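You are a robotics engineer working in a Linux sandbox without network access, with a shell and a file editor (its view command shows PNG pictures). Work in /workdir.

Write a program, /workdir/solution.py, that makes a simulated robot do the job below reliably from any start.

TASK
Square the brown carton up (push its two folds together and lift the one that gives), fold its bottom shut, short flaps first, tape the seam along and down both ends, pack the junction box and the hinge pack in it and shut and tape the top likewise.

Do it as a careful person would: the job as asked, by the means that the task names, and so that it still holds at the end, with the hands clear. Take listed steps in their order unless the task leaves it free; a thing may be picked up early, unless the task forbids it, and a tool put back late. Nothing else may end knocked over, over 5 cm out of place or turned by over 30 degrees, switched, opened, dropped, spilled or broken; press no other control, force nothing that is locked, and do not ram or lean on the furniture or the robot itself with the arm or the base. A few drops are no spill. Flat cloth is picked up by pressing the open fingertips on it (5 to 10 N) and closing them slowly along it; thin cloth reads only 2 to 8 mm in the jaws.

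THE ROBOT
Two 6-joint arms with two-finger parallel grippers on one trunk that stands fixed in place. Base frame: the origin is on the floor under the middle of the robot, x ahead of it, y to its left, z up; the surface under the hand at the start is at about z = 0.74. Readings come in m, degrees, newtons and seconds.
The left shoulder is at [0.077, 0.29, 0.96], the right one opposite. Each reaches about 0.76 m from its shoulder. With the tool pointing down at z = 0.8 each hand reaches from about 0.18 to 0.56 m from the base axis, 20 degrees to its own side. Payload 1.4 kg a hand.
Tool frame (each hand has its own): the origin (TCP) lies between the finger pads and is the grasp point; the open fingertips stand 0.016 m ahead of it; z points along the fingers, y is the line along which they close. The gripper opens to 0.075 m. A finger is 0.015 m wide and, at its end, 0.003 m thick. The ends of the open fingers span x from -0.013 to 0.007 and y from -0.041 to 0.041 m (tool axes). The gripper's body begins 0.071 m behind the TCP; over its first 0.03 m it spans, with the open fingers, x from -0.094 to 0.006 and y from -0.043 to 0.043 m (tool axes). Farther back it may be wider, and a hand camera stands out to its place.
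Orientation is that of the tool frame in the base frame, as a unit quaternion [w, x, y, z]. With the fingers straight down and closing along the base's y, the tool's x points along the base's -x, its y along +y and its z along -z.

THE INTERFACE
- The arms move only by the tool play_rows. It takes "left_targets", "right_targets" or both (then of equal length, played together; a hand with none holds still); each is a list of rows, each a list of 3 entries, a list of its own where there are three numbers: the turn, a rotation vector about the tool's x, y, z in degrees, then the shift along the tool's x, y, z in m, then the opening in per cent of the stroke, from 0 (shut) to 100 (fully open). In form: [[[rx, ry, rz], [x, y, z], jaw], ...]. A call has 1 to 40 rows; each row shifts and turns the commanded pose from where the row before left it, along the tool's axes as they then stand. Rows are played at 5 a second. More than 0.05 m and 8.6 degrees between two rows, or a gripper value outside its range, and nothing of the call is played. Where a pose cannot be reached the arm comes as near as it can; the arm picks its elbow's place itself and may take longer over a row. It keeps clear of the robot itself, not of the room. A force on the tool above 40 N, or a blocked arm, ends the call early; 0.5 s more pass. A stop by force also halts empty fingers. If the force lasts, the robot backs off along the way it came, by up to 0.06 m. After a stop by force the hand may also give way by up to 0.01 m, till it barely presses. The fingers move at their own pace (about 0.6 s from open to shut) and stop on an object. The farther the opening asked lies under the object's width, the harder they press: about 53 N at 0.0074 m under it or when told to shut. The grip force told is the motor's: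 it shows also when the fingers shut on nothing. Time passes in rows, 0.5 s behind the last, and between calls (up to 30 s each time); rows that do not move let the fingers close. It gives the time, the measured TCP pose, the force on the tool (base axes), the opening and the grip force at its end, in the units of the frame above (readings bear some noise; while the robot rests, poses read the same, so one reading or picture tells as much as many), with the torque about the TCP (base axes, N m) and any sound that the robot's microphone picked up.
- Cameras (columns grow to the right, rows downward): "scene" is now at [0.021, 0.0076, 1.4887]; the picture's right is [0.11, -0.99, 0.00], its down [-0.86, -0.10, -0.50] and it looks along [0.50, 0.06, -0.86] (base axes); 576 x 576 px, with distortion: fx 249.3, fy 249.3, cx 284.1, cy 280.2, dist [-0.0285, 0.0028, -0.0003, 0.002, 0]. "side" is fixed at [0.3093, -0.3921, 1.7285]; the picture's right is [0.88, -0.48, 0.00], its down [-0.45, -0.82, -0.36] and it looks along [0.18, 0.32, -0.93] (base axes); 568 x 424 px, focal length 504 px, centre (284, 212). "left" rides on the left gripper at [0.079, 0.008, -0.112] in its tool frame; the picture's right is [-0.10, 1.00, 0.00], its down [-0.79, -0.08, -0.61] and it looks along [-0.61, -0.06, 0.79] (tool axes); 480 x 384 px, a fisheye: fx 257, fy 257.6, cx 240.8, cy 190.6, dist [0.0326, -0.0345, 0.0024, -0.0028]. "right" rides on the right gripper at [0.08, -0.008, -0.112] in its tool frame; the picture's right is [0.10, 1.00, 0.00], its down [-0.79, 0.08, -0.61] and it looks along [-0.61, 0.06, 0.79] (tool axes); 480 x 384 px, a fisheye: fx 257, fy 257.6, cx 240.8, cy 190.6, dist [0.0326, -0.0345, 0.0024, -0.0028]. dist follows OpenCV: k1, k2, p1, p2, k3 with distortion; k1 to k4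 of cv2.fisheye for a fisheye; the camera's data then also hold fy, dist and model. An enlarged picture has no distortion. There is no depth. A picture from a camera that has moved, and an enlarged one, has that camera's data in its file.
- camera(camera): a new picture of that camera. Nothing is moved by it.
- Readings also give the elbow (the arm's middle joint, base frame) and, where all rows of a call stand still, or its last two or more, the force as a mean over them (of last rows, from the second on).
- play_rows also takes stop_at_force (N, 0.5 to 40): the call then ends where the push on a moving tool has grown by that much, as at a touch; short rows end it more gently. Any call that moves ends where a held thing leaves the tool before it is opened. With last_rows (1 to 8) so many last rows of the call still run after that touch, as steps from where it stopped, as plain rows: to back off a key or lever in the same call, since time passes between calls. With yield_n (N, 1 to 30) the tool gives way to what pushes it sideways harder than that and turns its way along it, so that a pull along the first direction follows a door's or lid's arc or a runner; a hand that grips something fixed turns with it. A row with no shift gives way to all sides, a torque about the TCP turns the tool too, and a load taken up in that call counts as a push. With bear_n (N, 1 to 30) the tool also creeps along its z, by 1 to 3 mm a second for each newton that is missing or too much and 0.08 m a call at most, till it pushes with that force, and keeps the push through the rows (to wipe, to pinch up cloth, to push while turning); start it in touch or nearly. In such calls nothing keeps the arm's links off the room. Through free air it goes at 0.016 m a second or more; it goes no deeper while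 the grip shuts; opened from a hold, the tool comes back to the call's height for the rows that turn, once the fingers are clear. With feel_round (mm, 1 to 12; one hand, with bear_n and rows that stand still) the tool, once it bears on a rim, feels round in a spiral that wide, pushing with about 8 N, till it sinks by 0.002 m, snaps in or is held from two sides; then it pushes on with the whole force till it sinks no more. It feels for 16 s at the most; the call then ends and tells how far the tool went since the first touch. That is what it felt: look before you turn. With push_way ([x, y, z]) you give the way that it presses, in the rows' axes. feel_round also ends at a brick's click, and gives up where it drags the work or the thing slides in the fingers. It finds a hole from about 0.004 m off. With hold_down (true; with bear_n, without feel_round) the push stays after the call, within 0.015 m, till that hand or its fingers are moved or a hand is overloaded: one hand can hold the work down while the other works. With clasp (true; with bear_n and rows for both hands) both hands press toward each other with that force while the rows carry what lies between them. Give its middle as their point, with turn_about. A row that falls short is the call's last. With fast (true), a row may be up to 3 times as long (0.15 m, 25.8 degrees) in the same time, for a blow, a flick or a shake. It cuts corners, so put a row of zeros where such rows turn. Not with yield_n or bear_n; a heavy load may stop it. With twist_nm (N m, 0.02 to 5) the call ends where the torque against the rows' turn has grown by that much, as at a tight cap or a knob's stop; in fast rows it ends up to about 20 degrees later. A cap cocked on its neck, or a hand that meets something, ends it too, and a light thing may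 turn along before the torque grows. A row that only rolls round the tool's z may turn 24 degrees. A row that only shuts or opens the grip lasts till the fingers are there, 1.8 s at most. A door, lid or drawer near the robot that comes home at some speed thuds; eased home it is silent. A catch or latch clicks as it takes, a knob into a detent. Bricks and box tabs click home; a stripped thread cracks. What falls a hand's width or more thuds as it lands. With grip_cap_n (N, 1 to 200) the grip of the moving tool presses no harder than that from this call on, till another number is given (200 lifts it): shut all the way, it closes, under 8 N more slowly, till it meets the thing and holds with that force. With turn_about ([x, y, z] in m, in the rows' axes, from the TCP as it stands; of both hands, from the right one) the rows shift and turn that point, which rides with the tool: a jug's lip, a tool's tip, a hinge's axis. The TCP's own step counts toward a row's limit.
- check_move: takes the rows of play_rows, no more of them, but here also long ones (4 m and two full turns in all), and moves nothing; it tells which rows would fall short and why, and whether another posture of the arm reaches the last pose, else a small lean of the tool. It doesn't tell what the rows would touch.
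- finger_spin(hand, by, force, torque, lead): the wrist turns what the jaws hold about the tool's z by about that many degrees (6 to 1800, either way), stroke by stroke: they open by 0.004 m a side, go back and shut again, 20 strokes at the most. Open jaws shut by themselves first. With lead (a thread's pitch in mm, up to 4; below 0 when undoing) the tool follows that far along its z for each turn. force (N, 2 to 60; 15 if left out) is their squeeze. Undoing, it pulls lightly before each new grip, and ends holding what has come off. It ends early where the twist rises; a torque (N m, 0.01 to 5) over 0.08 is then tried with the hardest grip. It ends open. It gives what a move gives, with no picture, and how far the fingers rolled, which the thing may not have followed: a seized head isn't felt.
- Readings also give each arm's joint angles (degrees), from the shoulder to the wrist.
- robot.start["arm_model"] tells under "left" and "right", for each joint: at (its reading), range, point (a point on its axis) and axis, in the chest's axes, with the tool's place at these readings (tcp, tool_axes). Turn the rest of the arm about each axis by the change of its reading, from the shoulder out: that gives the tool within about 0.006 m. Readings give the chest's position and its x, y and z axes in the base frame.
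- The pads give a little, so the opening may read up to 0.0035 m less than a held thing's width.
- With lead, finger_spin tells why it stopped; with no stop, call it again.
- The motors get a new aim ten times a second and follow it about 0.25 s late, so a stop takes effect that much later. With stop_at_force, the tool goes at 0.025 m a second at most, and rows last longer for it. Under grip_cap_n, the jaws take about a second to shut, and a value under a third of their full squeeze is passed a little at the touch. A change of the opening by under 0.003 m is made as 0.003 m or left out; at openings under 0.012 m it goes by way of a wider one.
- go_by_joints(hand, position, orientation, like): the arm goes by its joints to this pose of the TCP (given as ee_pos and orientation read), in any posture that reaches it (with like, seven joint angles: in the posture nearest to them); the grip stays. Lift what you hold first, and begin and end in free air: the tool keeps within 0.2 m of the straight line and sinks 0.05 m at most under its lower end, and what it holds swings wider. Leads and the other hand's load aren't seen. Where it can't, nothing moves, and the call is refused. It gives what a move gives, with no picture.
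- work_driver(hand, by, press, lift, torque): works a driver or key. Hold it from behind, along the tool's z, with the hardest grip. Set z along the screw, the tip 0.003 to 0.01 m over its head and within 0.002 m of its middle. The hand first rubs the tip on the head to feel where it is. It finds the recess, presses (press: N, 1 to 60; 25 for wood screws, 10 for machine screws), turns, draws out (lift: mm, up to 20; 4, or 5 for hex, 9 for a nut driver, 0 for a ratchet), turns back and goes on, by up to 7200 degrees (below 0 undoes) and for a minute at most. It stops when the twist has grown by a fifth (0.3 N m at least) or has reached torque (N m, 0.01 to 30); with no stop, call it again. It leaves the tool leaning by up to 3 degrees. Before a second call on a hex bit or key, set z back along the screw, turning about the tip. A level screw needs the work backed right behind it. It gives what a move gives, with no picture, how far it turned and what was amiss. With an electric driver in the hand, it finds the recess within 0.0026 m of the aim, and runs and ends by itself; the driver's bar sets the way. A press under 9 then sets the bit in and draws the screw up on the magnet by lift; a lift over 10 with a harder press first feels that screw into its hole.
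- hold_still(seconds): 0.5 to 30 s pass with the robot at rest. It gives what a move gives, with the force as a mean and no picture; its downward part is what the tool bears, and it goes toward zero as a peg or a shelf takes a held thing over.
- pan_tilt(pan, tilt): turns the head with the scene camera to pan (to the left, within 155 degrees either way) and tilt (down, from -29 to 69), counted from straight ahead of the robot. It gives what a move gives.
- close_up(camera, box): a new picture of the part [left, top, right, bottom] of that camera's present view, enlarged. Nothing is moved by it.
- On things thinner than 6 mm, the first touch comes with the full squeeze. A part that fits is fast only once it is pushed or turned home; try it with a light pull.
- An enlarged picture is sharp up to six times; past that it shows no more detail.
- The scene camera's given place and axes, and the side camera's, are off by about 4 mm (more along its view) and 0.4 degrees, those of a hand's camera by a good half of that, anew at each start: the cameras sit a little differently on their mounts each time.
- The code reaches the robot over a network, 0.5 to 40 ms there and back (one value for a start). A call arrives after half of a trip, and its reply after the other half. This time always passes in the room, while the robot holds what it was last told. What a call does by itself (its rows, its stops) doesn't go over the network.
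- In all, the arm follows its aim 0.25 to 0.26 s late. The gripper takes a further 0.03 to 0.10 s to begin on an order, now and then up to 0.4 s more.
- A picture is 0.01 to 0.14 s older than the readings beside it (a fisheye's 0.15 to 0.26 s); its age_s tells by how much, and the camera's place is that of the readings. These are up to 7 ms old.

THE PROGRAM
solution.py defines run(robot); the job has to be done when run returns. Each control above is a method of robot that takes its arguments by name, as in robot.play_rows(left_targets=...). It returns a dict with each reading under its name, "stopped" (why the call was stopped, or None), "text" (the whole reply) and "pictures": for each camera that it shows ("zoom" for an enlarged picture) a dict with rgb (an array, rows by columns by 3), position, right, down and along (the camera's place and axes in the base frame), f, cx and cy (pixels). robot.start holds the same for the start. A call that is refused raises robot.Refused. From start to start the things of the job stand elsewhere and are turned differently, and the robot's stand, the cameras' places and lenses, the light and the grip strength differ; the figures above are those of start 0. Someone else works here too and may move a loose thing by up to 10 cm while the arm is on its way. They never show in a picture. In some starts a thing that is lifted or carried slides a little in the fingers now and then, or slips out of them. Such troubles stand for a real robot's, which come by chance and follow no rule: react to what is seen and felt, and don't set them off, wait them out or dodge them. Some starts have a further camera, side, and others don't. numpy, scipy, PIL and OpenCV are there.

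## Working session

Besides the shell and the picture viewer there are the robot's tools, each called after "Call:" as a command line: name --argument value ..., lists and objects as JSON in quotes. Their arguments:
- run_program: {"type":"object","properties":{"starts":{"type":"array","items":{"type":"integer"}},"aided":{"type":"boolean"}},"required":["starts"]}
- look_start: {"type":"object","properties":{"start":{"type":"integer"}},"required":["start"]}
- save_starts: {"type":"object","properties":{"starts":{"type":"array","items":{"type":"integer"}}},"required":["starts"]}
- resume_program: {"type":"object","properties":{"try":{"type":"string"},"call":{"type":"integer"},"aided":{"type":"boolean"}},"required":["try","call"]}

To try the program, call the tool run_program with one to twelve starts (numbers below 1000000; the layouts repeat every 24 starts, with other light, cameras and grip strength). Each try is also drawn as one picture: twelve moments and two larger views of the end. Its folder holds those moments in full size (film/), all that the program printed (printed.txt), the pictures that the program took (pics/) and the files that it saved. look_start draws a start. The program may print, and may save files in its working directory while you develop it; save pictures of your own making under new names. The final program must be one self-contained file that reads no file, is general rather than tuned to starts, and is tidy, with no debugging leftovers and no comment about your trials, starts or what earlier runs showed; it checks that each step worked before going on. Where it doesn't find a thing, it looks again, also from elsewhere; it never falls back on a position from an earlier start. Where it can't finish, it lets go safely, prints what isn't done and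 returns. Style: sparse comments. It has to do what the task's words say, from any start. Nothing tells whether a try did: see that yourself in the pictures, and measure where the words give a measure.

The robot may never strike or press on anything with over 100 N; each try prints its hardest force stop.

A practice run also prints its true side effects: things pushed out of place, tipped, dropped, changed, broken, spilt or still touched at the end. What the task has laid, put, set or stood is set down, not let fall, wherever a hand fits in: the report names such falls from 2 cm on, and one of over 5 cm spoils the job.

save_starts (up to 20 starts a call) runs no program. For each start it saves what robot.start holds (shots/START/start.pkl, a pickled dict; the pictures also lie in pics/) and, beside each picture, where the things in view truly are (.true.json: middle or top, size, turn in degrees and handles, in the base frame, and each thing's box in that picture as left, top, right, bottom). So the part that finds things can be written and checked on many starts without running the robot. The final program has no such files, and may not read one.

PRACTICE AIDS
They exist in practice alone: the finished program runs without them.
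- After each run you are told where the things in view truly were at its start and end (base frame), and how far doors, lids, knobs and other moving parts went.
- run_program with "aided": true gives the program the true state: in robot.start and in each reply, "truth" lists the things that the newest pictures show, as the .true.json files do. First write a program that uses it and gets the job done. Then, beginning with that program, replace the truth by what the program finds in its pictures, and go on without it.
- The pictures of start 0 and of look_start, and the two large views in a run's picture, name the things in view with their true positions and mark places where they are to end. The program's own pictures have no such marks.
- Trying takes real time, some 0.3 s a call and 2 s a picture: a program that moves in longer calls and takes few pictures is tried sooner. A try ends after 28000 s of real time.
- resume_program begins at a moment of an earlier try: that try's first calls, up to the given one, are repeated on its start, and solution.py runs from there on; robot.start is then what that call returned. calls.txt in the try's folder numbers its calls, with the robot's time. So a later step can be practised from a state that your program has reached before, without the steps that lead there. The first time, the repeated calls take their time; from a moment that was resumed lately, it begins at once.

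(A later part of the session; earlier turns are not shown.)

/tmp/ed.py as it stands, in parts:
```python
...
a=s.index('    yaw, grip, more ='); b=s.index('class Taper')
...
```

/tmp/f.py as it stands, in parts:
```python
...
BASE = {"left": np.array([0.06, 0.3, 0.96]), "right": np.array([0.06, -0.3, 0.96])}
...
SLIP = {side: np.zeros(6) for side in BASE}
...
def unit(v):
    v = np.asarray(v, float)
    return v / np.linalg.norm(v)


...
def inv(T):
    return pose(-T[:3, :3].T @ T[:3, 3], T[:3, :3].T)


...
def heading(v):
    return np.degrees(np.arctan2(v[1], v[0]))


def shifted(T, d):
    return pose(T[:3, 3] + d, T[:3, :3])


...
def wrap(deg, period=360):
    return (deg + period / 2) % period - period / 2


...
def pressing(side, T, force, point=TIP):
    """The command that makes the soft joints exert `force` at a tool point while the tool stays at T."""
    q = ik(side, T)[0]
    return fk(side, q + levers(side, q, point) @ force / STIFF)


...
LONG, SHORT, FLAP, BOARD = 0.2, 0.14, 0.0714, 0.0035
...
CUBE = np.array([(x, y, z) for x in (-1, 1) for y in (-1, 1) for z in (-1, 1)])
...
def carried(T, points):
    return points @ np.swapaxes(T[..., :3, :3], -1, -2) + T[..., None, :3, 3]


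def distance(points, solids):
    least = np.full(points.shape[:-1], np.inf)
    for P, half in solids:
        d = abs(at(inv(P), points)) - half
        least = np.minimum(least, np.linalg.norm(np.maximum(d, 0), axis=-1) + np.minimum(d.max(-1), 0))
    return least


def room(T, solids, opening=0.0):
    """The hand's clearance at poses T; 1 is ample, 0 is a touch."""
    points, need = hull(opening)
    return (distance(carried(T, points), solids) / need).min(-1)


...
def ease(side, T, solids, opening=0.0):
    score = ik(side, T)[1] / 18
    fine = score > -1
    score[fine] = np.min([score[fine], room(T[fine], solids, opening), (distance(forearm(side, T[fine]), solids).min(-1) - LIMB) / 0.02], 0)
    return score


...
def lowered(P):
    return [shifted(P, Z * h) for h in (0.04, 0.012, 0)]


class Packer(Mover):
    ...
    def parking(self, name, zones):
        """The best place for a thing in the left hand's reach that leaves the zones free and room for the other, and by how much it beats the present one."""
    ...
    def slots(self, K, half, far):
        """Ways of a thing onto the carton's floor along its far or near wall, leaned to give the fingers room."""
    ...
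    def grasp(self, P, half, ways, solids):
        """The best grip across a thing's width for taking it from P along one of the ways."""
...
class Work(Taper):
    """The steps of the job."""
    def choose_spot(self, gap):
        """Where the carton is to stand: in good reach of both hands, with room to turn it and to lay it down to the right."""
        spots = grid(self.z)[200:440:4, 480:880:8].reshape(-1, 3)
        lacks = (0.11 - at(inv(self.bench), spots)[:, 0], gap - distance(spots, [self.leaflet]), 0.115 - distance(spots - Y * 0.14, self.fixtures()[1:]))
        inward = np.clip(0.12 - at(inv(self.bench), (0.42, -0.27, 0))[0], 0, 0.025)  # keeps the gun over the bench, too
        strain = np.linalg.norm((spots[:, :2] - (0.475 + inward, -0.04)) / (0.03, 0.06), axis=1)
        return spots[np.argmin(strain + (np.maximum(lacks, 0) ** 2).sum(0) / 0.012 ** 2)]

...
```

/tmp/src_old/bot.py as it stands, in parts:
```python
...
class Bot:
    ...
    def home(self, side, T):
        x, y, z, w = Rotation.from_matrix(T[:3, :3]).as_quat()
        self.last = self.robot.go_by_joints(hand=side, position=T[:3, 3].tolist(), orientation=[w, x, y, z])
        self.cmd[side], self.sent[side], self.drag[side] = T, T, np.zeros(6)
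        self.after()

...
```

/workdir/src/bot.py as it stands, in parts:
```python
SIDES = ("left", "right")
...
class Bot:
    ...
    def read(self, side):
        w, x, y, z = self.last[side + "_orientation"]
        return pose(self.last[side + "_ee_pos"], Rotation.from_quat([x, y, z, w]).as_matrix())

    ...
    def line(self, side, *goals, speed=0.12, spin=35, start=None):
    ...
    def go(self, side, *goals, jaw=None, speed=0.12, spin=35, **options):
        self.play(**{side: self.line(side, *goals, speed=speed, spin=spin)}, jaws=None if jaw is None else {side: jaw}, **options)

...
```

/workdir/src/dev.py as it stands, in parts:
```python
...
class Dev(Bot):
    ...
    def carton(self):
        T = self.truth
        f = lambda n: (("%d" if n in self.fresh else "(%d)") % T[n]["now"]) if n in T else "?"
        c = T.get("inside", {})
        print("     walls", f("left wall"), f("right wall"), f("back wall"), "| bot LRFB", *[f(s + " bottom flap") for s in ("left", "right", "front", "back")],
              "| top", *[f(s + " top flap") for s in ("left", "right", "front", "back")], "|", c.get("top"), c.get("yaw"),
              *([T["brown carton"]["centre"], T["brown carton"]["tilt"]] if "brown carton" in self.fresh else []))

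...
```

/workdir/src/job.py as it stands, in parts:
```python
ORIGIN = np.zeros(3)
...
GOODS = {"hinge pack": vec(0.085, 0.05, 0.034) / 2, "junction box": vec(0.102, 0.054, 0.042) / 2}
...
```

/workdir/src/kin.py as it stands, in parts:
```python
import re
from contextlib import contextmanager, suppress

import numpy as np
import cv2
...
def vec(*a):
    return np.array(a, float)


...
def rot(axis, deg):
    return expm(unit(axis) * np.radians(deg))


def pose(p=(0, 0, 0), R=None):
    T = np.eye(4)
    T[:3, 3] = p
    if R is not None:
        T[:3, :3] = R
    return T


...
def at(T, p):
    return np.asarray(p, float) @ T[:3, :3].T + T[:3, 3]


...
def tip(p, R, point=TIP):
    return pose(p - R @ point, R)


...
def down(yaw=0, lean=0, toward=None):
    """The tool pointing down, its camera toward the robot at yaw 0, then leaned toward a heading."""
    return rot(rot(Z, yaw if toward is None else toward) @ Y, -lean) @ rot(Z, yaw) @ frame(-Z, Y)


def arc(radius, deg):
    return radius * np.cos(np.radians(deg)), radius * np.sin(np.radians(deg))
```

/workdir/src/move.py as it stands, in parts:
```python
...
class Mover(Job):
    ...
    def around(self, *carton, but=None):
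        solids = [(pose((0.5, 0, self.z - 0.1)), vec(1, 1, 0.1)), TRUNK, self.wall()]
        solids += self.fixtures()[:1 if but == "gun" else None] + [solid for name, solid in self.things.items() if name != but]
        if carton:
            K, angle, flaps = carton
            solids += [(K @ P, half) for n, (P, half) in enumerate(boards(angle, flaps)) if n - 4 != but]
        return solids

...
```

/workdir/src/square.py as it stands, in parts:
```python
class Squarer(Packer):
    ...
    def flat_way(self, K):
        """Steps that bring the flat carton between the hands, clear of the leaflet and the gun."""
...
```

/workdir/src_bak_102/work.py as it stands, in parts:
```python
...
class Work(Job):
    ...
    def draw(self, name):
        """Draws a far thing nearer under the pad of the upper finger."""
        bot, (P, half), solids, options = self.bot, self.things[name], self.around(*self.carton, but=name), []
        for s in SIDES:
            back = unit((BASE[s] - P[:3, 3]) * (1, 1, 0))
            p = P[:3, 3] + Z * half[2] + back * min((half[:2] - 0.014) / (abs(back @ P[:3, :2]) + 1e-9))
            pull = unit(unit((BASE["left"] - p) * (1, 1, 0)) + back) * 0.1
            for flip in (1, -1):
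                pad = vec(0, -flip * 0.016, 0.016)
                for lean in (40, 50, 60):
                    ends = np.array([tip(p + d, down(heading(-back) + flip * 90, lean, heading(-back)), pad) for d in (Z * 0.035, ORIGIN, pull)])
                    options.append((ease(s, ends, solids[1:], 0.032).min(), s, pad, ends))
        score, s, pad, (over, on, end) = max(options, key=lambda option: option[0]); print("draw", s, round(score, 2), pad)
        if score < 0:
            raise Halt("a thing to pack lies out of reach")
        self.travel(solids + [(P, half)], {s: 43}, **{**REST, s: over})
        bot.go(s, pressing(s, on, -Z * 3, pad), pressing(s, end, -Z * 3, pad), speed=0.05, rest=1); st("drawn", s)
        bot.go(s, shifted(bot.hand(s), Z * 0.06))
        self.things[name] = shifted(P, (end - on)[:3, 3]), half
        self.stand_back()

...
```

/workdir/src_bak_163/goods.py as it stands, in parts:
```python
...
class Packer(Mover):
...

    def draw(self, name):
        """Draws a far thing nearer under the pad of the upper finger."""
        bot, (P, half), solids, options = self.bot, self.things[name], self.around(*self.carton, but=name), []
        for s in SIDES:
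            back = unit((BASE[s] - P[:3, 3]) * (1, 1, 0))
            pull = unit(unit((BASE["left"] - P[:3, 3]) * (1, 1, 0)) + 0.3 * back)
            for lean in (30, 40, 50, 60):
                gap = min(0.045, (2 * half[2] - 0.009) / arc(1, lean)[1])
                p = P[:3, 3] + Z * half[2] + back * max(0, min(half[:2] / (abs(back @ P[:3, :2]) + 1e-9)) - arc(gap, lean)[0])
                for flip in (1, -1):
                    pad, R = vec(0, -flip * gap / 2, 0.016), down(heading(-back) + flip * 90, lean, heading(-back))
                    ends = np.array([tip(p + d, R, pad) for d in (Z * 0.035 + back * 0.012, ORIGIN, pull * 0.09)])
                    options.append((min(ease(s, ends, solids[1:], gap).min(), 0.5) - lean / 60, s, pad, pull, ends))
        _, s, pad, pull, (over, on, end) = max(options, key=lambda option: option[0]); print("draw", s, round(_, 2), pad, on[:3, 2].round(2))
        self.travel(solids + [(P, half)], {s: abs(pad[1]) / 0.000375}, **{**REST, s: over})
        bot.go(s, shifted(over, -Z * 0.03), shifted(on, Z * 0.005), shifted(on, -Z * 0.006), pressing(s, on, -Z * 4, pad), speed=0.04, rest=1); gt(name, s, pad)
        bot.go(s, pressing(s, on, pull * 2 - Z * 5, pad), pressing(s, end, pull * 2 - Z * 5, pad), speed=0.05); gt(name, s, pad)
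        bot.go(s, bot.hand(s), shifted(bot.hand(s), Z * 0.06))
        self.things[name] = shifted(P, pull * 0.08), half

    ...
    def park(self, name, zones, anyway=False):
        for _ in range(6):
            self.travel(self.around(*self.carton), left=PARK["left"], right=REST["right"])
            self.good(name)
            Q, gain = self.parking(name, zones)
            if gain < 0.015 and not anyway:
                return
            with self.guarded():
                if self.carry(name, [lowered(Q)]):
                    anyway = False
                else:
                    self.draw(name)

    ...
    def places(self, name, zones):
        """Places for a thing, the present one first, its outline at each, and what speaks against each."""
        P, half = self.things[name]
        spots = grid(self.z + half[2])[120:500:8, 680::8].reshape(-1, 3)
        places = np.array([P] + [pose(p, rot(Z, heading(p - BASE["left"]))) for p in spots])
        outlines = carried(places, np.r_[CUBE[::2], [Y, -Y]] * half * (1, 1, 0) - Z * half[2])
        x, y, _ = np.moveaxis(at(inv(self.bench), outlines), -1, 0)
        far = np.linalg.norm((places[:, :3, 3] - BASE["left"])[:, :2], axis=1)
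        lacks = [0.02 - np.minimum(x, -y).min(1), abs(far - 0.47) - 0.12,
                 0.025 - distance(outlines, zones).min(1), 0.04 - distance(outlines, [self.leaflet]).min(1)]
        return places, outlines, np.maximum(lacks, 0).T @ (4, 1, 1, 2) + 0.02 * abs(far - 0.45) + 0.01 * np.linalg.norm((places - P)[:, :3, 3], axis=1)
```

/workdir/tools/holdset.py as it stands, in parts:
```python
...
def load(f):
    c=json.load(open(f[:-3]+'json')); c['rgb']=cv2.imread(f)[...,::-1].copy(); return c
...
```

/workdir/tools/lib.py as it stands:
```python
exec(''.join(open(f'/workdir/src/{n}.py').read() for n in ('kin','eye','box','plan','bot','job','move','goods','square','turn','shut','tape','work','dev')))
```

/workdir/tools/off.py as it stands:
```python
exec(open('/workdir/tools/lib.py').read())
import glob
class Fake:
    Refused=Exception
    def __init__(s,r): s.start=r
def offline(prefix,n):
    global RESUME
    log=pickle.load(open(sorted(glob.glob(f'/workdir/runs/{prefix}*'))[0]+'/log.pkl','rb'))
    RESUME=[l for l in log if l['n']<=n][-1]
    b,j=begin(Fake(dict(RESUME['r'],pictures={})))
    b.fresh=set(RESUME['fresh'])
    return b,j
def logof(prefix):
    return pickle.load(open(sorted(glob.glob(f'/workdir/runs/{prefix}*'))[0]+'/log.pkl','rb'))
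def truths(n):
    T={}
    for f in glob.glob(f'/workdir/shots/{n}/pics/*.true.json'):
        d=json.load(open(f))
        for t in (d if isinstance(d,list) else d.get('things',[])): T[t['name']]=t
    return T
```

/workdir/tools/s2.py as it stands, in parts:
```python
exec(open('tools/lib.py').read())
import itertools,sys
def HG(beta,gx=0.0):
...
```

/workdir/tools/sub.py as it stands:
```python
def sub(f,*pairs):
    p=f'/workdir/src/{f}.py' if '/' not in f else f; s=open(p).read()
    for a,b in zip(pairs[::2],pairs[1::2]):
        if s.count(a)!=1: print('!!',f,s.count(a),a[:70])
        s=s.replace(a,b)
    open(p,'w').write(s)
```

```bash
cd /workdir && cat src/bot.py; sed -n 1,200p src/square.py | grep -n -B8 -A14 "self.park("
```

```text
SIDES = ("left", "right")


def friction(q):
    weight = 0.92 * np.sin(q[1]) + 0.58 * np.cos(q[1] + q[2] - FORE_BEND) + 0.15 * np.cos(q[1:4].sum())
    return np.radians([0.28, 0.21 + abs(weight), 0.85, 1.0, 0.8, 0.8])


class Halt(Exception):
    """The job cannot go on."""


class Stopped(Halt):
    """A move was cut short."""


def nearest(side, T):
    """T, or where a joint's limit forbids it, the fingertips in their place and the hand turned as little as may be."""
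    q, margin = ik(side, T)
    if margin > 0.5:
        return T
    miss = lambda P: np.r_[at(P - T, TIP), 0.03 * logm(P[:3, :3] @ T[:3, :3].T)]
    bounds = LOW + SLIP[side] + 0.01, HIGH + SLIP[side] - 0.01
    fit = least_squares(lambda q: miss(fk(side, q)), np.clip(q, *bounds), bounds=bounds); margin < -5 and print(f"!{side[0]}{margin:.0f}", end=" ")
    if np.linalg.norm(fit.fun) > 0.015:
        raise Stopped("out of reach")
    return fk(side, fit.x)


class Bot:
    def __init__(self, robot):
        self.robot = robot
        self.last = robot.start
        self.errors = {s: np.zeros(18) for s in SIDES}
        self.cmd = {s: self.hand(s) for s in SIDES}
        self.sent = {s: self.read(s) for s in SIDES}
        self.drag = {s: np.zeros(6) for s in SIDES}
        self.jaw = {s: 100.0 for s in SIDES}
        self.load = {s: (0.0, TIP) for s in SIDES}
        self.cargo = {s: np.zeros((0, 3)) for s in SIDES}
        self.rips, self.adrift = 0, set()

    def read(self, side):
        w, x, y, z = self.last[side + "_orientation"]
        return pose(self.last[side + "_ee_pos"], Rotation.from_quat([x, y, z, w]).as_matrix())

    def hand(self, side):
        return truer(side, ik(side, self.read(side))[0], self.errors[side])

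    def opening(self, side):
        return self.last[side + "_opening"]

    def force(self, side):
        return vec(*self.last.get(side + "_mean force", self.last[side + "_force"]))

    def line(self, side, *goals, speed=0.12, spin=35, start=None):
        path, A = [], self.cmd[side] if start is None else start
        for B in goals:
            n = int(np.ceil(max(np.linalg.norm(B[:3, 3] - A[:3, 3]) / (0.2 * speed),
                                np.degrees(np.linalg.norm(logm(A[:3, :3].T @ B[:3, :3]))) / (0.2 * spin), 1)))
            path += [blend(A, B, (i + 1) / n) for i in range(n)]
            A = B
        return path

    def swing(self, side, B, start=None):
        A = self.cmd[side] if start is None else start
        ends = ik(side, A)[0], ik(side, B)[0]
        path = np.array([fk(side, q) for q in np.linspace(*ends, 9)])
        steps = np.diff(path, axis=0)
        n = int(8 * max(np.linalg.norm(steps[:, :3, 3], axis=1).max() / 0.04, np.linalg.norm(steps[:, :3, :3], axis=(1, 2)).max() / 0.18))
        return [fk(side, q) for q in np.linspace(*ends, n + 2)[1:-1]] + [B]

    def play(self, left=None, right=None, jaws=None, rest=0, **options):
        """Follows the paths, leading each joint by its friction."""
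        paths = {s: [nearest(s, T) for T in p] for s, p in zip(SIDES, (left, right)) if p is not None}
        for s, value in (jaws or {}).items():
            self.jaw[s] = float(value)
            paths.setdefault(s, [self.cmd[s]])
        state = {s: (self.cmd[s], self.sent[s], self.drag[s]) for s in paths}
        rows = []
        for i in range(max(map(len, paths.values())) + rest):
            new, parts = {}, 1
            for s, (aim, sent, drag) in state.items():
                T = paths[s][min(i, len(paths[s]) - 1)]
                q = joints(s, T, self.errors[s])
                drag = np.clip(drag + (q - joints(s, aim, self.errors[s])) / 0.003, -1, 1)
                sag = levers(s, q, self.load[s][1])[:, 2] * self.load[s][0] / STIFF
                new[s] = T, fk(s, np.clip(q + sag + friction(q) * drag, LOW + 0.01, HIGH - 0.01)), drag
                D = inv(sent) @ new[s][1]
                parts = max(parts, int(np.linalg.norm(D[:3, 3]) / 0.049) + 1, int(np.linalg.norm(logm(D[:3, :3])) / 0.148) + 1)
            rows += [{s: (blend(state[s][0], new[s][0], k / parts), blend(state[s][1], new[s][1], k / parts), new[s][2]) for s in paths}
                     for k in range(1, parts + 1)]
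            state = new
        for first in range(0, len(rows), 40):
            chunk, args = rows[first:first + 40], {}
            for s in paths:
                sent = [self.sent[s]] + [row[s][1] for row in chunk]
                steps = [inv(P) @ Q for P, Q in zip(sent, sent[1:])]
                args[s + "_targets"] = [[np.degrees(logm(D[:3, :3])).tolist(), D[:3, 3].tolist(), self.jaw[s]] for D in steps]
            self.last = self.robot.play_rows(**args, **options)
            short = {s: v for s in paths for k, v in self.last.items() if s in k and "out of reach" in k}
            self.rips += len(re.findall(r"\brip", self.last["text"]))
            for s in paths:
                self.cmd[s], self.sent[s], self.drag[s] = chunk[-1][s]
            self.after()
            why = self.last["stopped"]; (why or short) and print("!! stopped", str(why or short)[:120])
            if short and (first + 40 < len(rows) or max(map(float, re.findall(r"short by ([\d.]+) m", str(short))), default=1) > 0.015):
                why = why or "out of reach"
            self.adrift |= set(SIDES if why else short)
            for s in sorted(self.adrift):
                self.reaim(s)
            if why:
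                raise Stopped(why)

    def reaim(self, side):
        """A stop leaves the arm's aim unknown; this makes it the measured pose."""
        self.cmd[side], self.sent[side], self.drag[side] = self.hand(side), self.read(side), np.zeros(6)
        position, orientation, like = (list(map(float, self.last[side + key])) for key in ("_ee_pos", "_orientation", "_joint angles"))
        with suppress(self.robot.Refused):
            self.last = self.robot.go_by_joints(hand=side, position=position, orientation=orientation, like=like); self.after()
            self.adrift.remove(side)

    def after(self):
        pass

    def go(self, side, *goals, jaw=None, speed=0.12, spin=35, **options):
        self.play(**{side: self.line(side, *goals, speed=speed, spin=spin)}, jaws=None if jaw is None else {side: jaw}, **options)

    def grip(self, side, jaw, **options):
        self.play(jaws={side: jaw}, rest=2, **options)

    def settle(self, rounds=2, **goals):
        for _ in range(rounds):
            self.play(**{s: self.line(s, shifted(self.cmd[s], at(T, TIP) - at(self.hand(s), TIP))) for s, T in goals.items()}, rest=1)
58-                + [(pose(self.spot + Y * 0.03, rot(Z, yaw)), vec(0.15, 0.07, 0.1)) for yaw in range(0, 180, 45)])
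59-
60-    def lay_out(self):
61-        """Clears the goods away and brings the flat carton between the hands."""
62-        for n in range(3):
63-            zones = self.zones(self.flat_way(self.carton[0]))
64-            for name in sorted(GOODS, key=lambda name: self.things[name][0][0, 3]):
65-                if self.parking(name, zones)[1] > (0.04 if n else 0.015):
66:                    self.park(name, zones)
67-            way = self.flat_way(self.see()[0])
68-            if len(way) < 5 + 2 * n and at(inv(self.bench) @ way[0], (0.055, -0.138, 0))[0] > 0 or len(way) < 2:
69-                return
70-            with self.guarded():
71-                self.slide(way)
72-            self.see()
73-
74-    def take_flap(self, height, depth):
75-        """The upper long flap juts over the lower short one: a finger feels for the bench, rubs the flap's edge up, and the hand shuts on it."""
76-        bot, solids = self.bot, self.around(*self.carton)
77-        C, yaw, *_ = self.flat()
78-        pad = vec(0, 0.0375, 0.016)
79-        finger = lambda v, h, lean: tip(at(C, (0.125, v + depth, h)), down(yaw + 180, lean, yaw + 90), pad)
80-        lean = max(range(44, 18, -3), key=lambda lean: min(4, *(ik("right", finger(v, 0, lean))[1] for v in (-0.13, -0.1))))
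```

```bash
cd /workdir && cat tools/data.py | head -40; cat > tools/near.py <<'E'
exec(open('/workdir/tools/lib.py').read())
import sys,glob,io,contextlib
from multiprocessing import Pool
def state(d,tag="DONE turn the carton over"):
    n=int([l for l in open(d+'/out.txt') if tag in l][0].split()[-2])
    e=[l for l in pickle.load(open(d+'/log.pkl','rb')) if l['n']<=n][-1]
    j=Work.__new__(Work); vars(j).update(copy.deepcopy(e['job'])); SLIP.update({s:a[:6] for s,a in e['offset'].items()})
    return j
E
cat > /tmp/t1.py <<'E'
exec(open('/workdir/tools/near.py').read())
j=state('/workdir/runs/162_start112')
print(j.bench[:3,3],heading(j.bench[:3,0]),j.z,j.carton[0][:3,3],heading(j.carton[0][:3,0]),j.things)
cam=json.load(open('/workdir/runs/163_start232/pics/453_zoom.json')); cam={k:np.array(v) for k,v in cam.items()}
from PIL import Image
s=Image.open('/workdir/runs/163_start232/pics/453_zoom.png').size[0]/400
def ray(u,v,z):
    d=cam['along']+cam['right']*(u*s-cam['cx'])/cam['f']+cam['down']*(v*s-cam['cy'])/cam['f']
    return cam['position']+d*(z-cam['position'][2])/d[2]
c=np.array([ray(u,v-400,0.773) for u,v in ((171,538),(237,536),(227,645),(155,646))]); print(c,c.mean(0),heading(c[0]-c[3]))
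print(ray(34,283,0.731),ray(380,268,0.731))
E
python3 /tmp/t1.py; nproc
```

```text
exec(open('/workdir/tools/off.py').read())
from PIL import Image
def loadcam(f):
    c={k:np.array(v) if isinstance(v,list) else v for k,v in json.load(open(f[:-4]+'.json')).items()}
    c['rgb']=np.array(Image.open(f).convert('RGB')); return c
def first(s):
    """scene + zooms with parked hands, table height, truth"""
    d=f'/workdir/runs/092_start{s}/pics/'
    sc=loadcam(sorted(glob.glob(d+'*scene.png'))[-1])
    cams=[sc]+[placed({k:c[k] for k in ('rgb','f','cx','cy')},view(sc)) for c in map(loadcam,sorted(glob.glob(d+'*zoom.png')))]
    T=truths(s); return cams,T['junction box']['foot_top_z'][0],T
S12=(0,1,3,6,7,8,12,13,16,18,22,23)
def show(ims,cols=3,w=1800,out='/workdir/v/a.png'):
    ims=[np.dstack([i]*3) if i.ndim==2 else i for i in ims]; ims=[np.clip(i,0,255).astype(np.uint8) for i in ims]
    ims=[cv2.resize(i,ims[0].shape[1::-1]) for i in ims]
    ims+= [ims[0]*0]*(-len(ims)%cols)
    M=np.vstack([np.hstack(ims[i:i+cols]) for i in range(0,len(ims),cols)])
    Image.fromarray(M).resize((w,int(M.shape[0]*w/M.shape[1])),Image.LANCZOS).save(out)
def zoomof(run,n):
    """the last zoom taken at or before call n"""
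    calls=[l.split() for l in open(f'/workdir/runs/{run}/calls.txt')]
    return sorted(glob.glob(f'/workdir/runs/{run}/pics/*zoom.png'))[sum(1 for c in calls if int(c[0])<=n and c[3]=='close_up')-1]
[0.4509 0.2814 0.7352] -7.425250053405764 0.7352136637973097 [ 0.515  -0.05    0.7826] -45.0 {'hinge pack': (array([[ 0.988 ,  0.1542,  0.    ,  0.6376],
       [-0.1542,  0.988 ,  0.    ,  0.205 ],
       [ 0.    ,  0.    ,  1.    ,  0.7522],
       [ 0.    ,  0.    ,  0.    ,  1.    ]]), array([0.0425, 0.025 , 0.017 ])), 'junction box': (array([[-0.9869, -0.1611,  0.    ,  0.522 ],
       [ 0.1611, -0.9869,  0.    ,  0.223 ],
       [ 0.    ,  0.    ,  1.    ,  0.7562],
       [ 0.    ,  0.    ,  0.    ,  1.    ]]), array([0.051, 0.027, 0.021]))}
[[0.5468 0.1481 0.773 ]
 [0.5394 0.0952 0.773 ]
 [0.4395 0.1085 0.773 ]
 [0.4482 0.1626 0.773 ]] [0.4935 0.1286 0.773 ] -8.383459130014963
[0.4562 0.2677 0.731 ] [ 0.4215 -0.0036  0.731 ]
2
```

```bash
cd /workdir && cat > /tmp/t2.py <<'E'
exec(open('/workdir/tools/near.py').read())
j=state('/workdir/runs/162_start112'); del j.things['hinge pack']
K,a,f=j.carton; K=pose((0.513,-0.034,K[2,3]),rot(Z,3)@K[:3,:3]); j.carton=K,a,f
name='junction box'; half=GOODS[name]
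def quietly(fn,*a):
    with contextlib.redirect_stdout(io.StringIO()): return fn(*a)
solids=j.around(*j.carton,but=name)
P=pose((0.4935,0.1286,j.z+half[2]),rot(Z,-8.4)); j.things[name]=P,half
t=time.time()
j.grasp(P,half,j.slots(K,half,1),solids); print(time.time()-t)
Q,g=j.parking(name,[(K,vec(0.15,0.1,0.12))]); print(Q[:3,3],g)
j.grasp(P,half,[lowered(Q)],solids); print(time.time()-t)
print('gap to carton',distance(at(P,CUBE*half),solids[-12:]).min())
for x in np.arange(0.66,0.46,-0.02):
    row=''
    for y in np.arange(0.24,0.04,-0.01):
        P=pose((x,y,j.z+half[2]),rot(Z,-8.4))
        edge=at(P,np.array([(u,v,0) for u in np.linspace(-1,1,11) for v in (-1,1)])*half)
        if distance(edge,[(K,vec(LONG/2+BOARD,1,SHORT/2+BOARD))]).min()<0: row+='   # '; continue
        row+='%5.1f'%quietly(j.grasp,P,half,[lowered(Q)],solids)[0]
    print('%.2f'%x,row)
E
python3 /tmp/t2.py; cat src/kin.py | sed -n 40,140p
```

```text
grasp -0.06 6 (0, 12, 0)
0.6137409210205078
[0.52   0.19   0.7562] 0.09682593781508629
grasp 0.05 0 (-0.012, 6, 0)
0.7570445537567139
gap to carton 0.040021397310864376
0.66   0.7  0.7  1.4  1.3  1.3  1.2  1.2  1.1  1.0  1.0  0.9  0.8  0.7  1.3  0.9  0.7  0.4  0.1  0.2  0.0
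0.64   1.3  1.3  1.2  1.2  1.1  1.1  1.0  1.0  0.9  0.8  0.8  1.3  1.3  1.2  0.8  0.4  0.0  0.1  0.1 -0.0
0.62   1.1  1.1  1.1  1.0  1.0  0.9  0.9  0.8  0.7  1.4  1.3  1.2  1.1  1.0  0.7  0.3  0.0  0.0 -0.1 -0.0
0.60   1.0  0.9  0.9  0.9  0.8  0.8  0.7  1.3  1.3  1.2  1.1  1.0  0.9  0.8  0.5  0.2 -0.0 -0.1 -0.0   # 
0.58   0.8  0.8  0.7  1.4  1.3  1.3  1.2  1.2  1.1  1.0  0.9  0.8  0.8  0.8  0.4 -0.0 -0.0   #    #    # 
0.56   1.3  1.3  1.3  1.2  1.2  1.1  1.0  1.0  0.9  0.8  0.7  0.7  0.6  0.2  0.1   #    #    #    #    # 
0.54   1.2  1.1  1.1  1.0  1.0  0.9  0.9  0.8  0.7  0.9  0.9  0.4  0.0 -0.0   #    #    #    #    #    # 
0.52   0.8  0.8  0.8  0.8  0.8  0.8  0.7  1.3  0.8  0.7  0.3  0.0 -0.0   #    #    #    #    #    #    # 
0.50   0.8  0.8  0.8  0.8  0.8  0.8  0.8  0.8  0.6  0.2 -0.0  0.0 -0.1   #    #    #    #    #    #    # 
0.48   0.8  0.8  0.8  0.8  0.8  0.8  0.8  0.8  0.5  0.4  0.5  0.3 -0.1   #    #    #    #    #    #    # 


def pose(p=(0, 0, 0), R=None):
    T = np.eye(4)
    T[:3, 3] = p
    if R is not None:
        T[:3, :3] = R
    return T


def inv(T):
    return pose(-T[:3, :3].T @ T[:3, 3], T[:3, :3].T)


def at(T, p):
    return np.asarray(p, float) @ T[:3, :3].T + T[:3, 3]


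def heading(v):
    return np.degrees(np.arctan2(v[1], v[0]))


def shifted(T, d):
    return pose(T[:3, 3] + d, T[:3, :3])


def blend(A, B, t):
    R = A[:3, :3] @ expm(t * logm(A[:3, :3].T @ B[:3, :3]))
    return pose(A[:3, 3] + t * (B[:3, 3] - A[:3, 3]), R)


def frame(z, y):
    z = unit(z)
    x = unit(np.cross(y, z))
    return np.column_stack([x, np.cross(z, x), z])


def wrap(deg, period=360):
    return (deg + period / 2) % period - period / 2


def chain(side, q):
    """Joint origins, joint axes and the tool pose at joint angles q."""
    R = expm(Z * q[0])
    p = BASE[side]
    points, axes = [p], [Z]
    for step, axis, angle in (((0.02, 0, 0), Y, q[1]), ((0, 0, UPPER), Y, q[2]), ((0.245, 0, 0.06), Y, q[3]),
                              ((WRIST, 0, 0), -Z, q[4]), ((0, 0, 0), X, q[5])):
        p = p + R @ step
        points.append(p)
        axes.append(R @ axis)
        R = R @ expm(axis * angle)
    R = R @ FLANGE
    return np.array(points), np.array(axes), pose(p + R @ TCP, R)


def fk(side, q):
    return chain(side, q)[2]


def ik(side, T):
    """Elbow-up joint angles for tool poses, and their least distance from a limit in degrees."""
    w = T[..., :3, 3] - T[..., :3, :3] @ TCP - BASE[side]
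    yaw = np.arctan2(w[..., 1], w[..., 0])
    R, c, s = T[..., :3, :3] @ FLANGE.T, np.cos(yaw)[..., None], np.sin(yaw)[..., None]
    ahead, aside = c * R[..., 0, :] + s * R[..., 1, :], c * R[..., 1, :] - s * R[..., 0, :]
    pitch = (np.arctan2(-R[..., 2, 0], ahead[..., 0]) + np.pi / 2) % (2 * np.pi) - np.pi / 2
    swing = -np.arcsin(np.clip(aside[..., 0], -1, 1))
    roll = np.arctan2(-aside[..., 2], aside[..., 1])
    r = np.hypot(w[..., 0], w[..., 1]) - 0.02 - WRIST * np.cos(pitch)
    h = w[..., 2] + WRIST * np.sin(pitch)
    d = np.hypot(r, h)
    elbow = np.arccos(np.clip((np.minimum(d, REACH) ** 2 - UPPER ** 2 - FORE ** 2) / (2 * UPPER * FORE), -1, 1))
    q2 = np.arctan2(r, h) - np.arctan2(FORE * np.sin(elbow), UPPER + FORE * np.cos(elbow))
    q3 = elbow + FORE_BEND - np.pi / 2
    q = np.stack([yaw, q2, q3, pitch - q2 - q3, swing, roll], -1)
    off_trunk = np.maximum(BASE[side][0] + (r + 0.02) * np.cos(yaw) - 0.2, h - 0.02)
    return q, np.minimum(np.degrees(np.minimum(q - SLIP[side] - LOW, HIGH + SLIP[side] - q)).min(-1), np.minimum(REACH - d, off_trunk) * 500)


STIFF = vec(75, 75, 75, 9, 9, 9)
TIP = vec(0, 0, 0.016)


def tip(p, R, point=TIP):
    return pose(p - R @ point, R)


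def levers(side, q, point):
    points, axes, T = chain(side, q)
    return np.cross(axes, at(T, point) - points)


def pressing(side, T, force, point=TIP):
    """The command that makes the soft joints exert `force` at a tool point while the tool stays at T."""
    q = ik(side, T)[0]
    return fk(side, q + levers(side, q, point) @ force / STIFF)


def droop(q):
    return vec(0, 0, 0, 0.018 * np.cos(q[1:4].sum()), 0, 0)
```

```bash
cd /workdir && python3 - <<'E'
exec(open('tools/sub.py').read())
sub('/workdir/src/goods.py',
'''    def draw(self, name):
        """Draws a far thing nearer under the pad of the upper finger."""''',
'''    def draw(self, name, zones):
        """Draws a thing that no grip serves along the bench under the pad of the upper finger, to where it is nearer or has more room."""''',
'''            pull = unit(unit((BASE["left"] - P[:3, 3]) * (1, 1, 0)) + 0.3 * back)
''',
'''            nearer = unit(unit((BASE["left"] - P[:3, 3]) * (1, 1, 0)) + 0.3 * back)
            pulls = [rot(Z, turn) @ nearer * length for turn in range(0, 360, 30) for length in (0.09, 0.06)]
            pull = pulls[self.faults(np.array([shifted(P, pull) for pull in pulls]), half, zones + solids[4:])[1].argmin()]
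''',
'ORIGIN, pull * 0.09)])','ORIGIN, pull)])',
'print("draw", s, round(_, 2), pad,','print("draw", s, round(_, 2), pull.round(3),',
'bot.go(s, pressing(s, on, pull * 2 - Z * 5, pad), pressing(s, end, pull * 2 - Z * 5, pad), speed=0.05)',
'bot.go(s, *[pressing(s, T, unit(pull) * 2 - Z * 5, pad) for T in (on, end)], speed=0.05)',
'shifted(P, pull * 0.08), half','shifted(P, pull * 0.9), half',
'self.draw(name)','self.draw(name, zones if anyway else [])',
'''        outlines = carried(places, np.r_[CUBE''',
'''        outlines, cost = self.faults(places, half, zones)
        return places, outlines, cost + 0.01 * np.linalg.norm((places - P)[:, :3, 3], axis=1)

    def faults(self, places, half, zones):
        """A thing's outlines at some places, and how much each lacks in reach and in distance from the bench's edges and the zones."""
        outlines = carried(places, np.r_[CUBE''',
'return places, outlines, np.maximum(lacks, 0).T @ (4, 1, 1, 2) + 0.02 * abs(far - 0.45) + 0.01 * np.linalg.norm((places - P)[:, :3, 3], axis=1)',
'return outlines, np.maximum(lacks, 0).T @ (4, 1, 1, 2) + 0.02 * abs(far - 0.45)')
E
cat > /tmp/t3.py <<'E'
exec(open('/workdir/tools/near.py').read())
def quietly(fn,*a):
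    s=io.StringIO()
    with contextlib.redirect_stdout(s):
        try: r=fn(*a)
        except AttributeError: r=None
    return r,s.getvalue()
Work.bot=None
LAY=pickle.load(open('/workdir/tools/layouts.pkl','rb'))
for n in range(24):
    j=Work.__new__(Work); vars(j).update(copy.deepcopy(LAY[n]))
    j.spot,j.site=j.choose_spot(0.19),j.choose_spot(0.155)
    zones=j.zones(j.flat_way(j.carton[0]))
    for name in sorted(GOODS, key=lambda name: j.things[name][0][0, 3]):
        for k in range(4):
            Q,g=j.parking(name,zones); P,half=j.things[name]
            if g<0.015: break
            if quietly(j.grasp,P,half,[lowered(Q)],j.around(*j.carton,but=name))[0][0]>=0.2: j.things[name]=Q,half; break
            t=quietly(j.draw,name,[])[1]; s=t.split()[1]; pull=np.array(t.split('[')[1].split(']')[0].split(),float)
            old=unit(unit((BASE["left"]-P[:3,3])*(1,1,0))+0.3*unit((BASE[s]-P[:3,3])*(1,1,0)))
            print(n,name,P[:2,3].round(2),s,t.split()[2],'len %.2f'%np.linalg.norm(pull),'turn',round(wrap(heading(pull)-heading(old))))
            j.things[name]=shifted(P,pull*0.9),half
E
python3 /tmp/t3.py
```

```text
2 hinge pack [0.58 0.05] left 0.0 len 0.09 turn 0
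3 hinge pack [0.59 0.16] left 0.0 len 0.09 turn 0
6 junction box [0.57 0.  ] left 0.0 len 0.09 turn 0
6 hinge pack [ 0.68 -0.04] right -0.17 len 0.09 turn 0
6 hinge pack [ 0.6  -0.02] left 0.0 len 0.09 turn 0
7 hinge pack [ 0.61 -0.02] left 0.0 len 0.09 turn 0
9 hinge pack [0.57 0.19] left 0.0 len 0.09 turn -30
11 hinge pack [0.56 0.02] left 0.0 len 0.09 turn 0
12 hinge pack [0.66 0.1 ] left 0.0 len 0.09 turn 0
12 hinge pack [0.58 0.13] left 0.0 len 0.09 turn 0
16 hinge pack [ 0.7  -0.04] right -0.17 len 0.09 turn 0
16 hinge pack [ 0.62 -0.02] left 0.0 len 0.09 turn 0
20 hinge pack [0.68 0.1 ] left 0.0 len 0.09 turn 0
20 hinge pack [0.6  0.13] left 0.0 len 0.09 turn 0
23 hinge pack [ 0.62 -0.03] left 0.0 len 0.09 turn -30
23 hinge pack [0.58 0.04] left 0.0 len 0.09 turn 0
```

```bash
cd /workdir && cat > /tmp/t4.py <<'E'
exec(open('/workdir/tools/near.py').read())
def quietly(fn,*a):
    s=io.StringIO()
    with contextlib.redirect_stdout(s):
        try: r=fn(*a)
        except AttributeError: r=None
    return r,s.getvalue()
Work.bot=None
def one(d):
    j=state('/workdir/runs/'+d); del j.things['hinge pack']
    K=j.carton[0]; name='junction box'; half=GOODS[name]; zones=[(K,vec(0.15,0.1,0.12))]
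    yaw=heading(j.things[name][0][:3,0]); solids=j.around(*j.carton,but=name)
    im=np.full((620,700,3),255,np.uint8)
    px=lambda P:np.int32(np.c_[(0.4-P[:,1])*1000,(0.86-P[:,0])*1000])
    def dr(P,half,c,t=1): cv2.polylines(im,[cv2.convexHull(px(at(P,CUBE*half)))],True,c,t)
    dr(j.bench@pose((0.3,-0.57,0)),vec(0.3,0.57,0),(0,0,0)); dr(*j.leaflet,(200,0,0)); dr(K,vec(LONG,0.1,SHORT)/2,(200,120,0),2); dr(*j.things[name],(0,150,0))
    Q,g=j.parking(name,zones)
    for x in np.arange(0.3,0.78,0.025):
        for y in np.arange(-0.22,0.38,0.025):
            P=pose((x,y,j.z+half[2]),rot(Z,yaw)); b=at(inv(j.bench),P[:3,3])
            edge=at(P,np.array([(u,v,-1) for u in np.linspace(-1,1,11) for v in (-1,1)])*half)
            if b[0]<0.005 or b[1]>-0.005 or distance(edge,[(K,vec(LONG/2+BOARD,1,SHORT/2+BOARD)),j.leaflet]).min()<0: continue
            j.things[name]=P,half; c=tuple(map(int,px(P[None,:3,3])[0]))
            if quietly(j.grasp,P,half,[lowered(Q)],solids)[0][0]>=0.2: cv2.circle(im,c,2,(0,180,0),-1); continue
            t=quietly(j.draw,name,zones)[1]; s=t.split()[1]; sc=float(t.split()[2]); pull=np.array(t.split('[')[1].split(']')[0].split(),float)
            lean=np.degrees(np.arccos(-float(t.split('[')[2].split(']')[0].split()[2]))); e=sc+lean/60
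            col=(0,0,255) if e>0.2 else (255,150,0) if e>0 else (255,0,0)
            cv2.circle(im,c,4,col,-1 if s=='left' else 1); cv2.line(im,c,tuple(map(int,px(P[None,:3,3]+pull*0.4)[0])),col,1)
    return im
with Pool(2) as p: ims=p.map(one,['162_start112','162_start55'])
cv2.imwrite('/workdir/v/b.png',np.hstack(ims)[...,::-1])
E
time python3 /tmp/t4.py
```

```text
real	0m13.454s
user	0m22.842s
sys	0m0.149s
```

View /workdir/v/b.png

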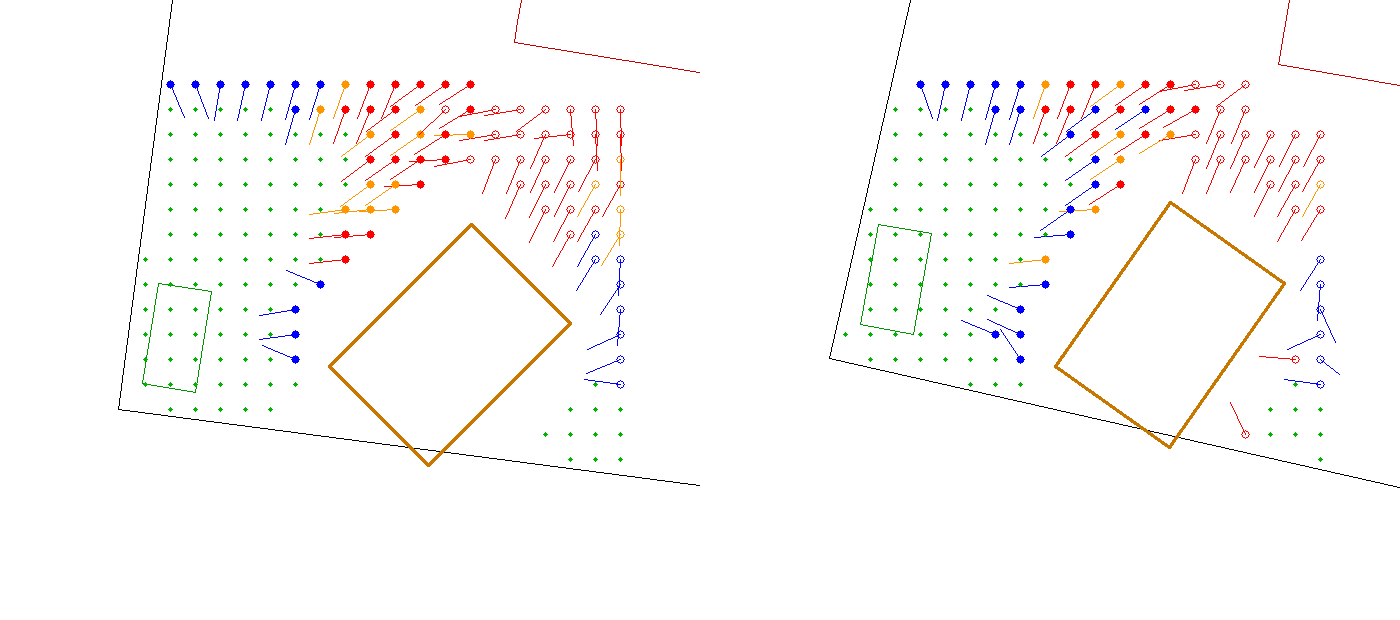

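```bash
cd /workdir && sed -n 1,14p src/kin.py && python3 - <<'E'
exec(open('tools/sub.py').read())
s=open('/workdir/src/goods.py').read()
a=s.index('        for s in SIDES:\n            back = unit((BASE[s]'); b=s.index('        _, s, pad, pull, (over, on, end)')
s=s[:a]+'''        home = {s: unit((BASE[s] - P[:3, 3]) * (1, 1, 0)) for s in SIDES}
        for s in SIDES:
            pulls = [rot(Z, turn) @ unit(home["left"] + 0.3 * home[s]) * length for turn in range(0, 360, 30) for length in (0.09, 0.06)]
            pull = pulls[self.faults(np.array([shifted(P, pull) for pull in pulls]), half, zones + solids[4:])[1].argmin()]
            for aside, lean, flip in product(range(-40, 41, 20), (30, 40, 50, 60), (1, -1)):
                back, gap = rot(Z, aside) @ home[s], min(0.045, (2 * half[2] - 0.009) / arc(1, lean)[1])
                p = P[:3, 3] + Z * half[2] + back * max(0, min(half[:2] / (abs(back @ P[:3, :2]) + 1e-9)) - arc(gap, lean)[0])
                pad, R = vec(0, -flip * gap / 2, 0.016), down(heading(-back) + flip * 90, lean, heading(-back))
                ends = np.array([tip(p + d, R, pad) for d in (Z * 0.035 + back * 0.012, ORIGIN, pull)])
                options.append((min(ease(s, ends, solids[1:], gap).min(), 0.5) - lean / 60 - abs(aside) / 200, s, pad, pull, ends))
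'''+s[b:]
open('/workdir/src/goods.py','w').write(s)
k=open('/workdir/src/kin.py').read()
if 'itertools' not in k:
    sub('/workdir/src/kin.py','from contextlib import contextmanager, suppress\n','from contextlib import contextmanager, suppress\nfrom itertools import product\n')
E
python3 /tmp/t3.py; python3 /tmp/t4.py
```

```text
import re
from contextlib import contextmanager, suppress

import numpy as np
import cv2
from scipy.spatial.transform import Rotation
from scipy.optimize import least_squares, minimize

X, Y, Z = np.eye(3)
BASE = {"left": np.array([0.06, 0.3, 0.96]), "right": np.array([0.06, -0.3, 0.96])}
UPPER, FORE, FORE_BEND, WRIST = 0.264, np.hypot(0.245, 0.06), np.arctan2(0.06, 0.245), 0.074
REACH = UPPER + FORE - 0.006
TCP = np.array([0.044, 0.0, 0.1663])
LOW = np.radians([-148, -88, -64, -88, -88, -118])
2 hinge pack [0.58 0.05] left 0.0 len 0.09 turn 0
3 hinge pack [0.59 0.16] left 0.0 len 0.09 turn 0
6 junction box [0.57 0.  ] left 0.0 len 0.09 turn 0
6 hinge pack [ 0.68 -0.04] right -0.14 len 0.09 turn 0
6 hinge pack [ 0.6  -0.02] left 0.0 len 0.09 turn 0
7 hinge pack [ 0.61 -0.02] left 0.0 len 0.09 turn 0
9 hinge pack [0.57 0.19] left 0.0 len 0.09 turn -30
11 hinge pack [0.56 0.02] left 0.0 len 0.09 turn 0
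12 hinge pack [0.66 0.1 ] left 0.0 len 0.09 turn 0
12 hinge pack [0.58 0.13] left 0.0 len 0.09 turn 0
16 hinge pack [ 0.7  -0.04] right -0.17 len 0.09 turn 0
16 hinge pack [ 0.62 -0.02] left 0.0 len 0.09 turn 0
20 hinge pack [0.68 0.1 ] left 0.0 len 0.09 turn 0
20 hinge pack [0.6  0.13] left 0.0 len 0.09 turn 0
23 hinge pack [ 0.62 -0.03] left 0.0 len 0.09 turn -30
23 hinge pack [0.58 0.04] left 0.0 len 0.09 turn 0
```

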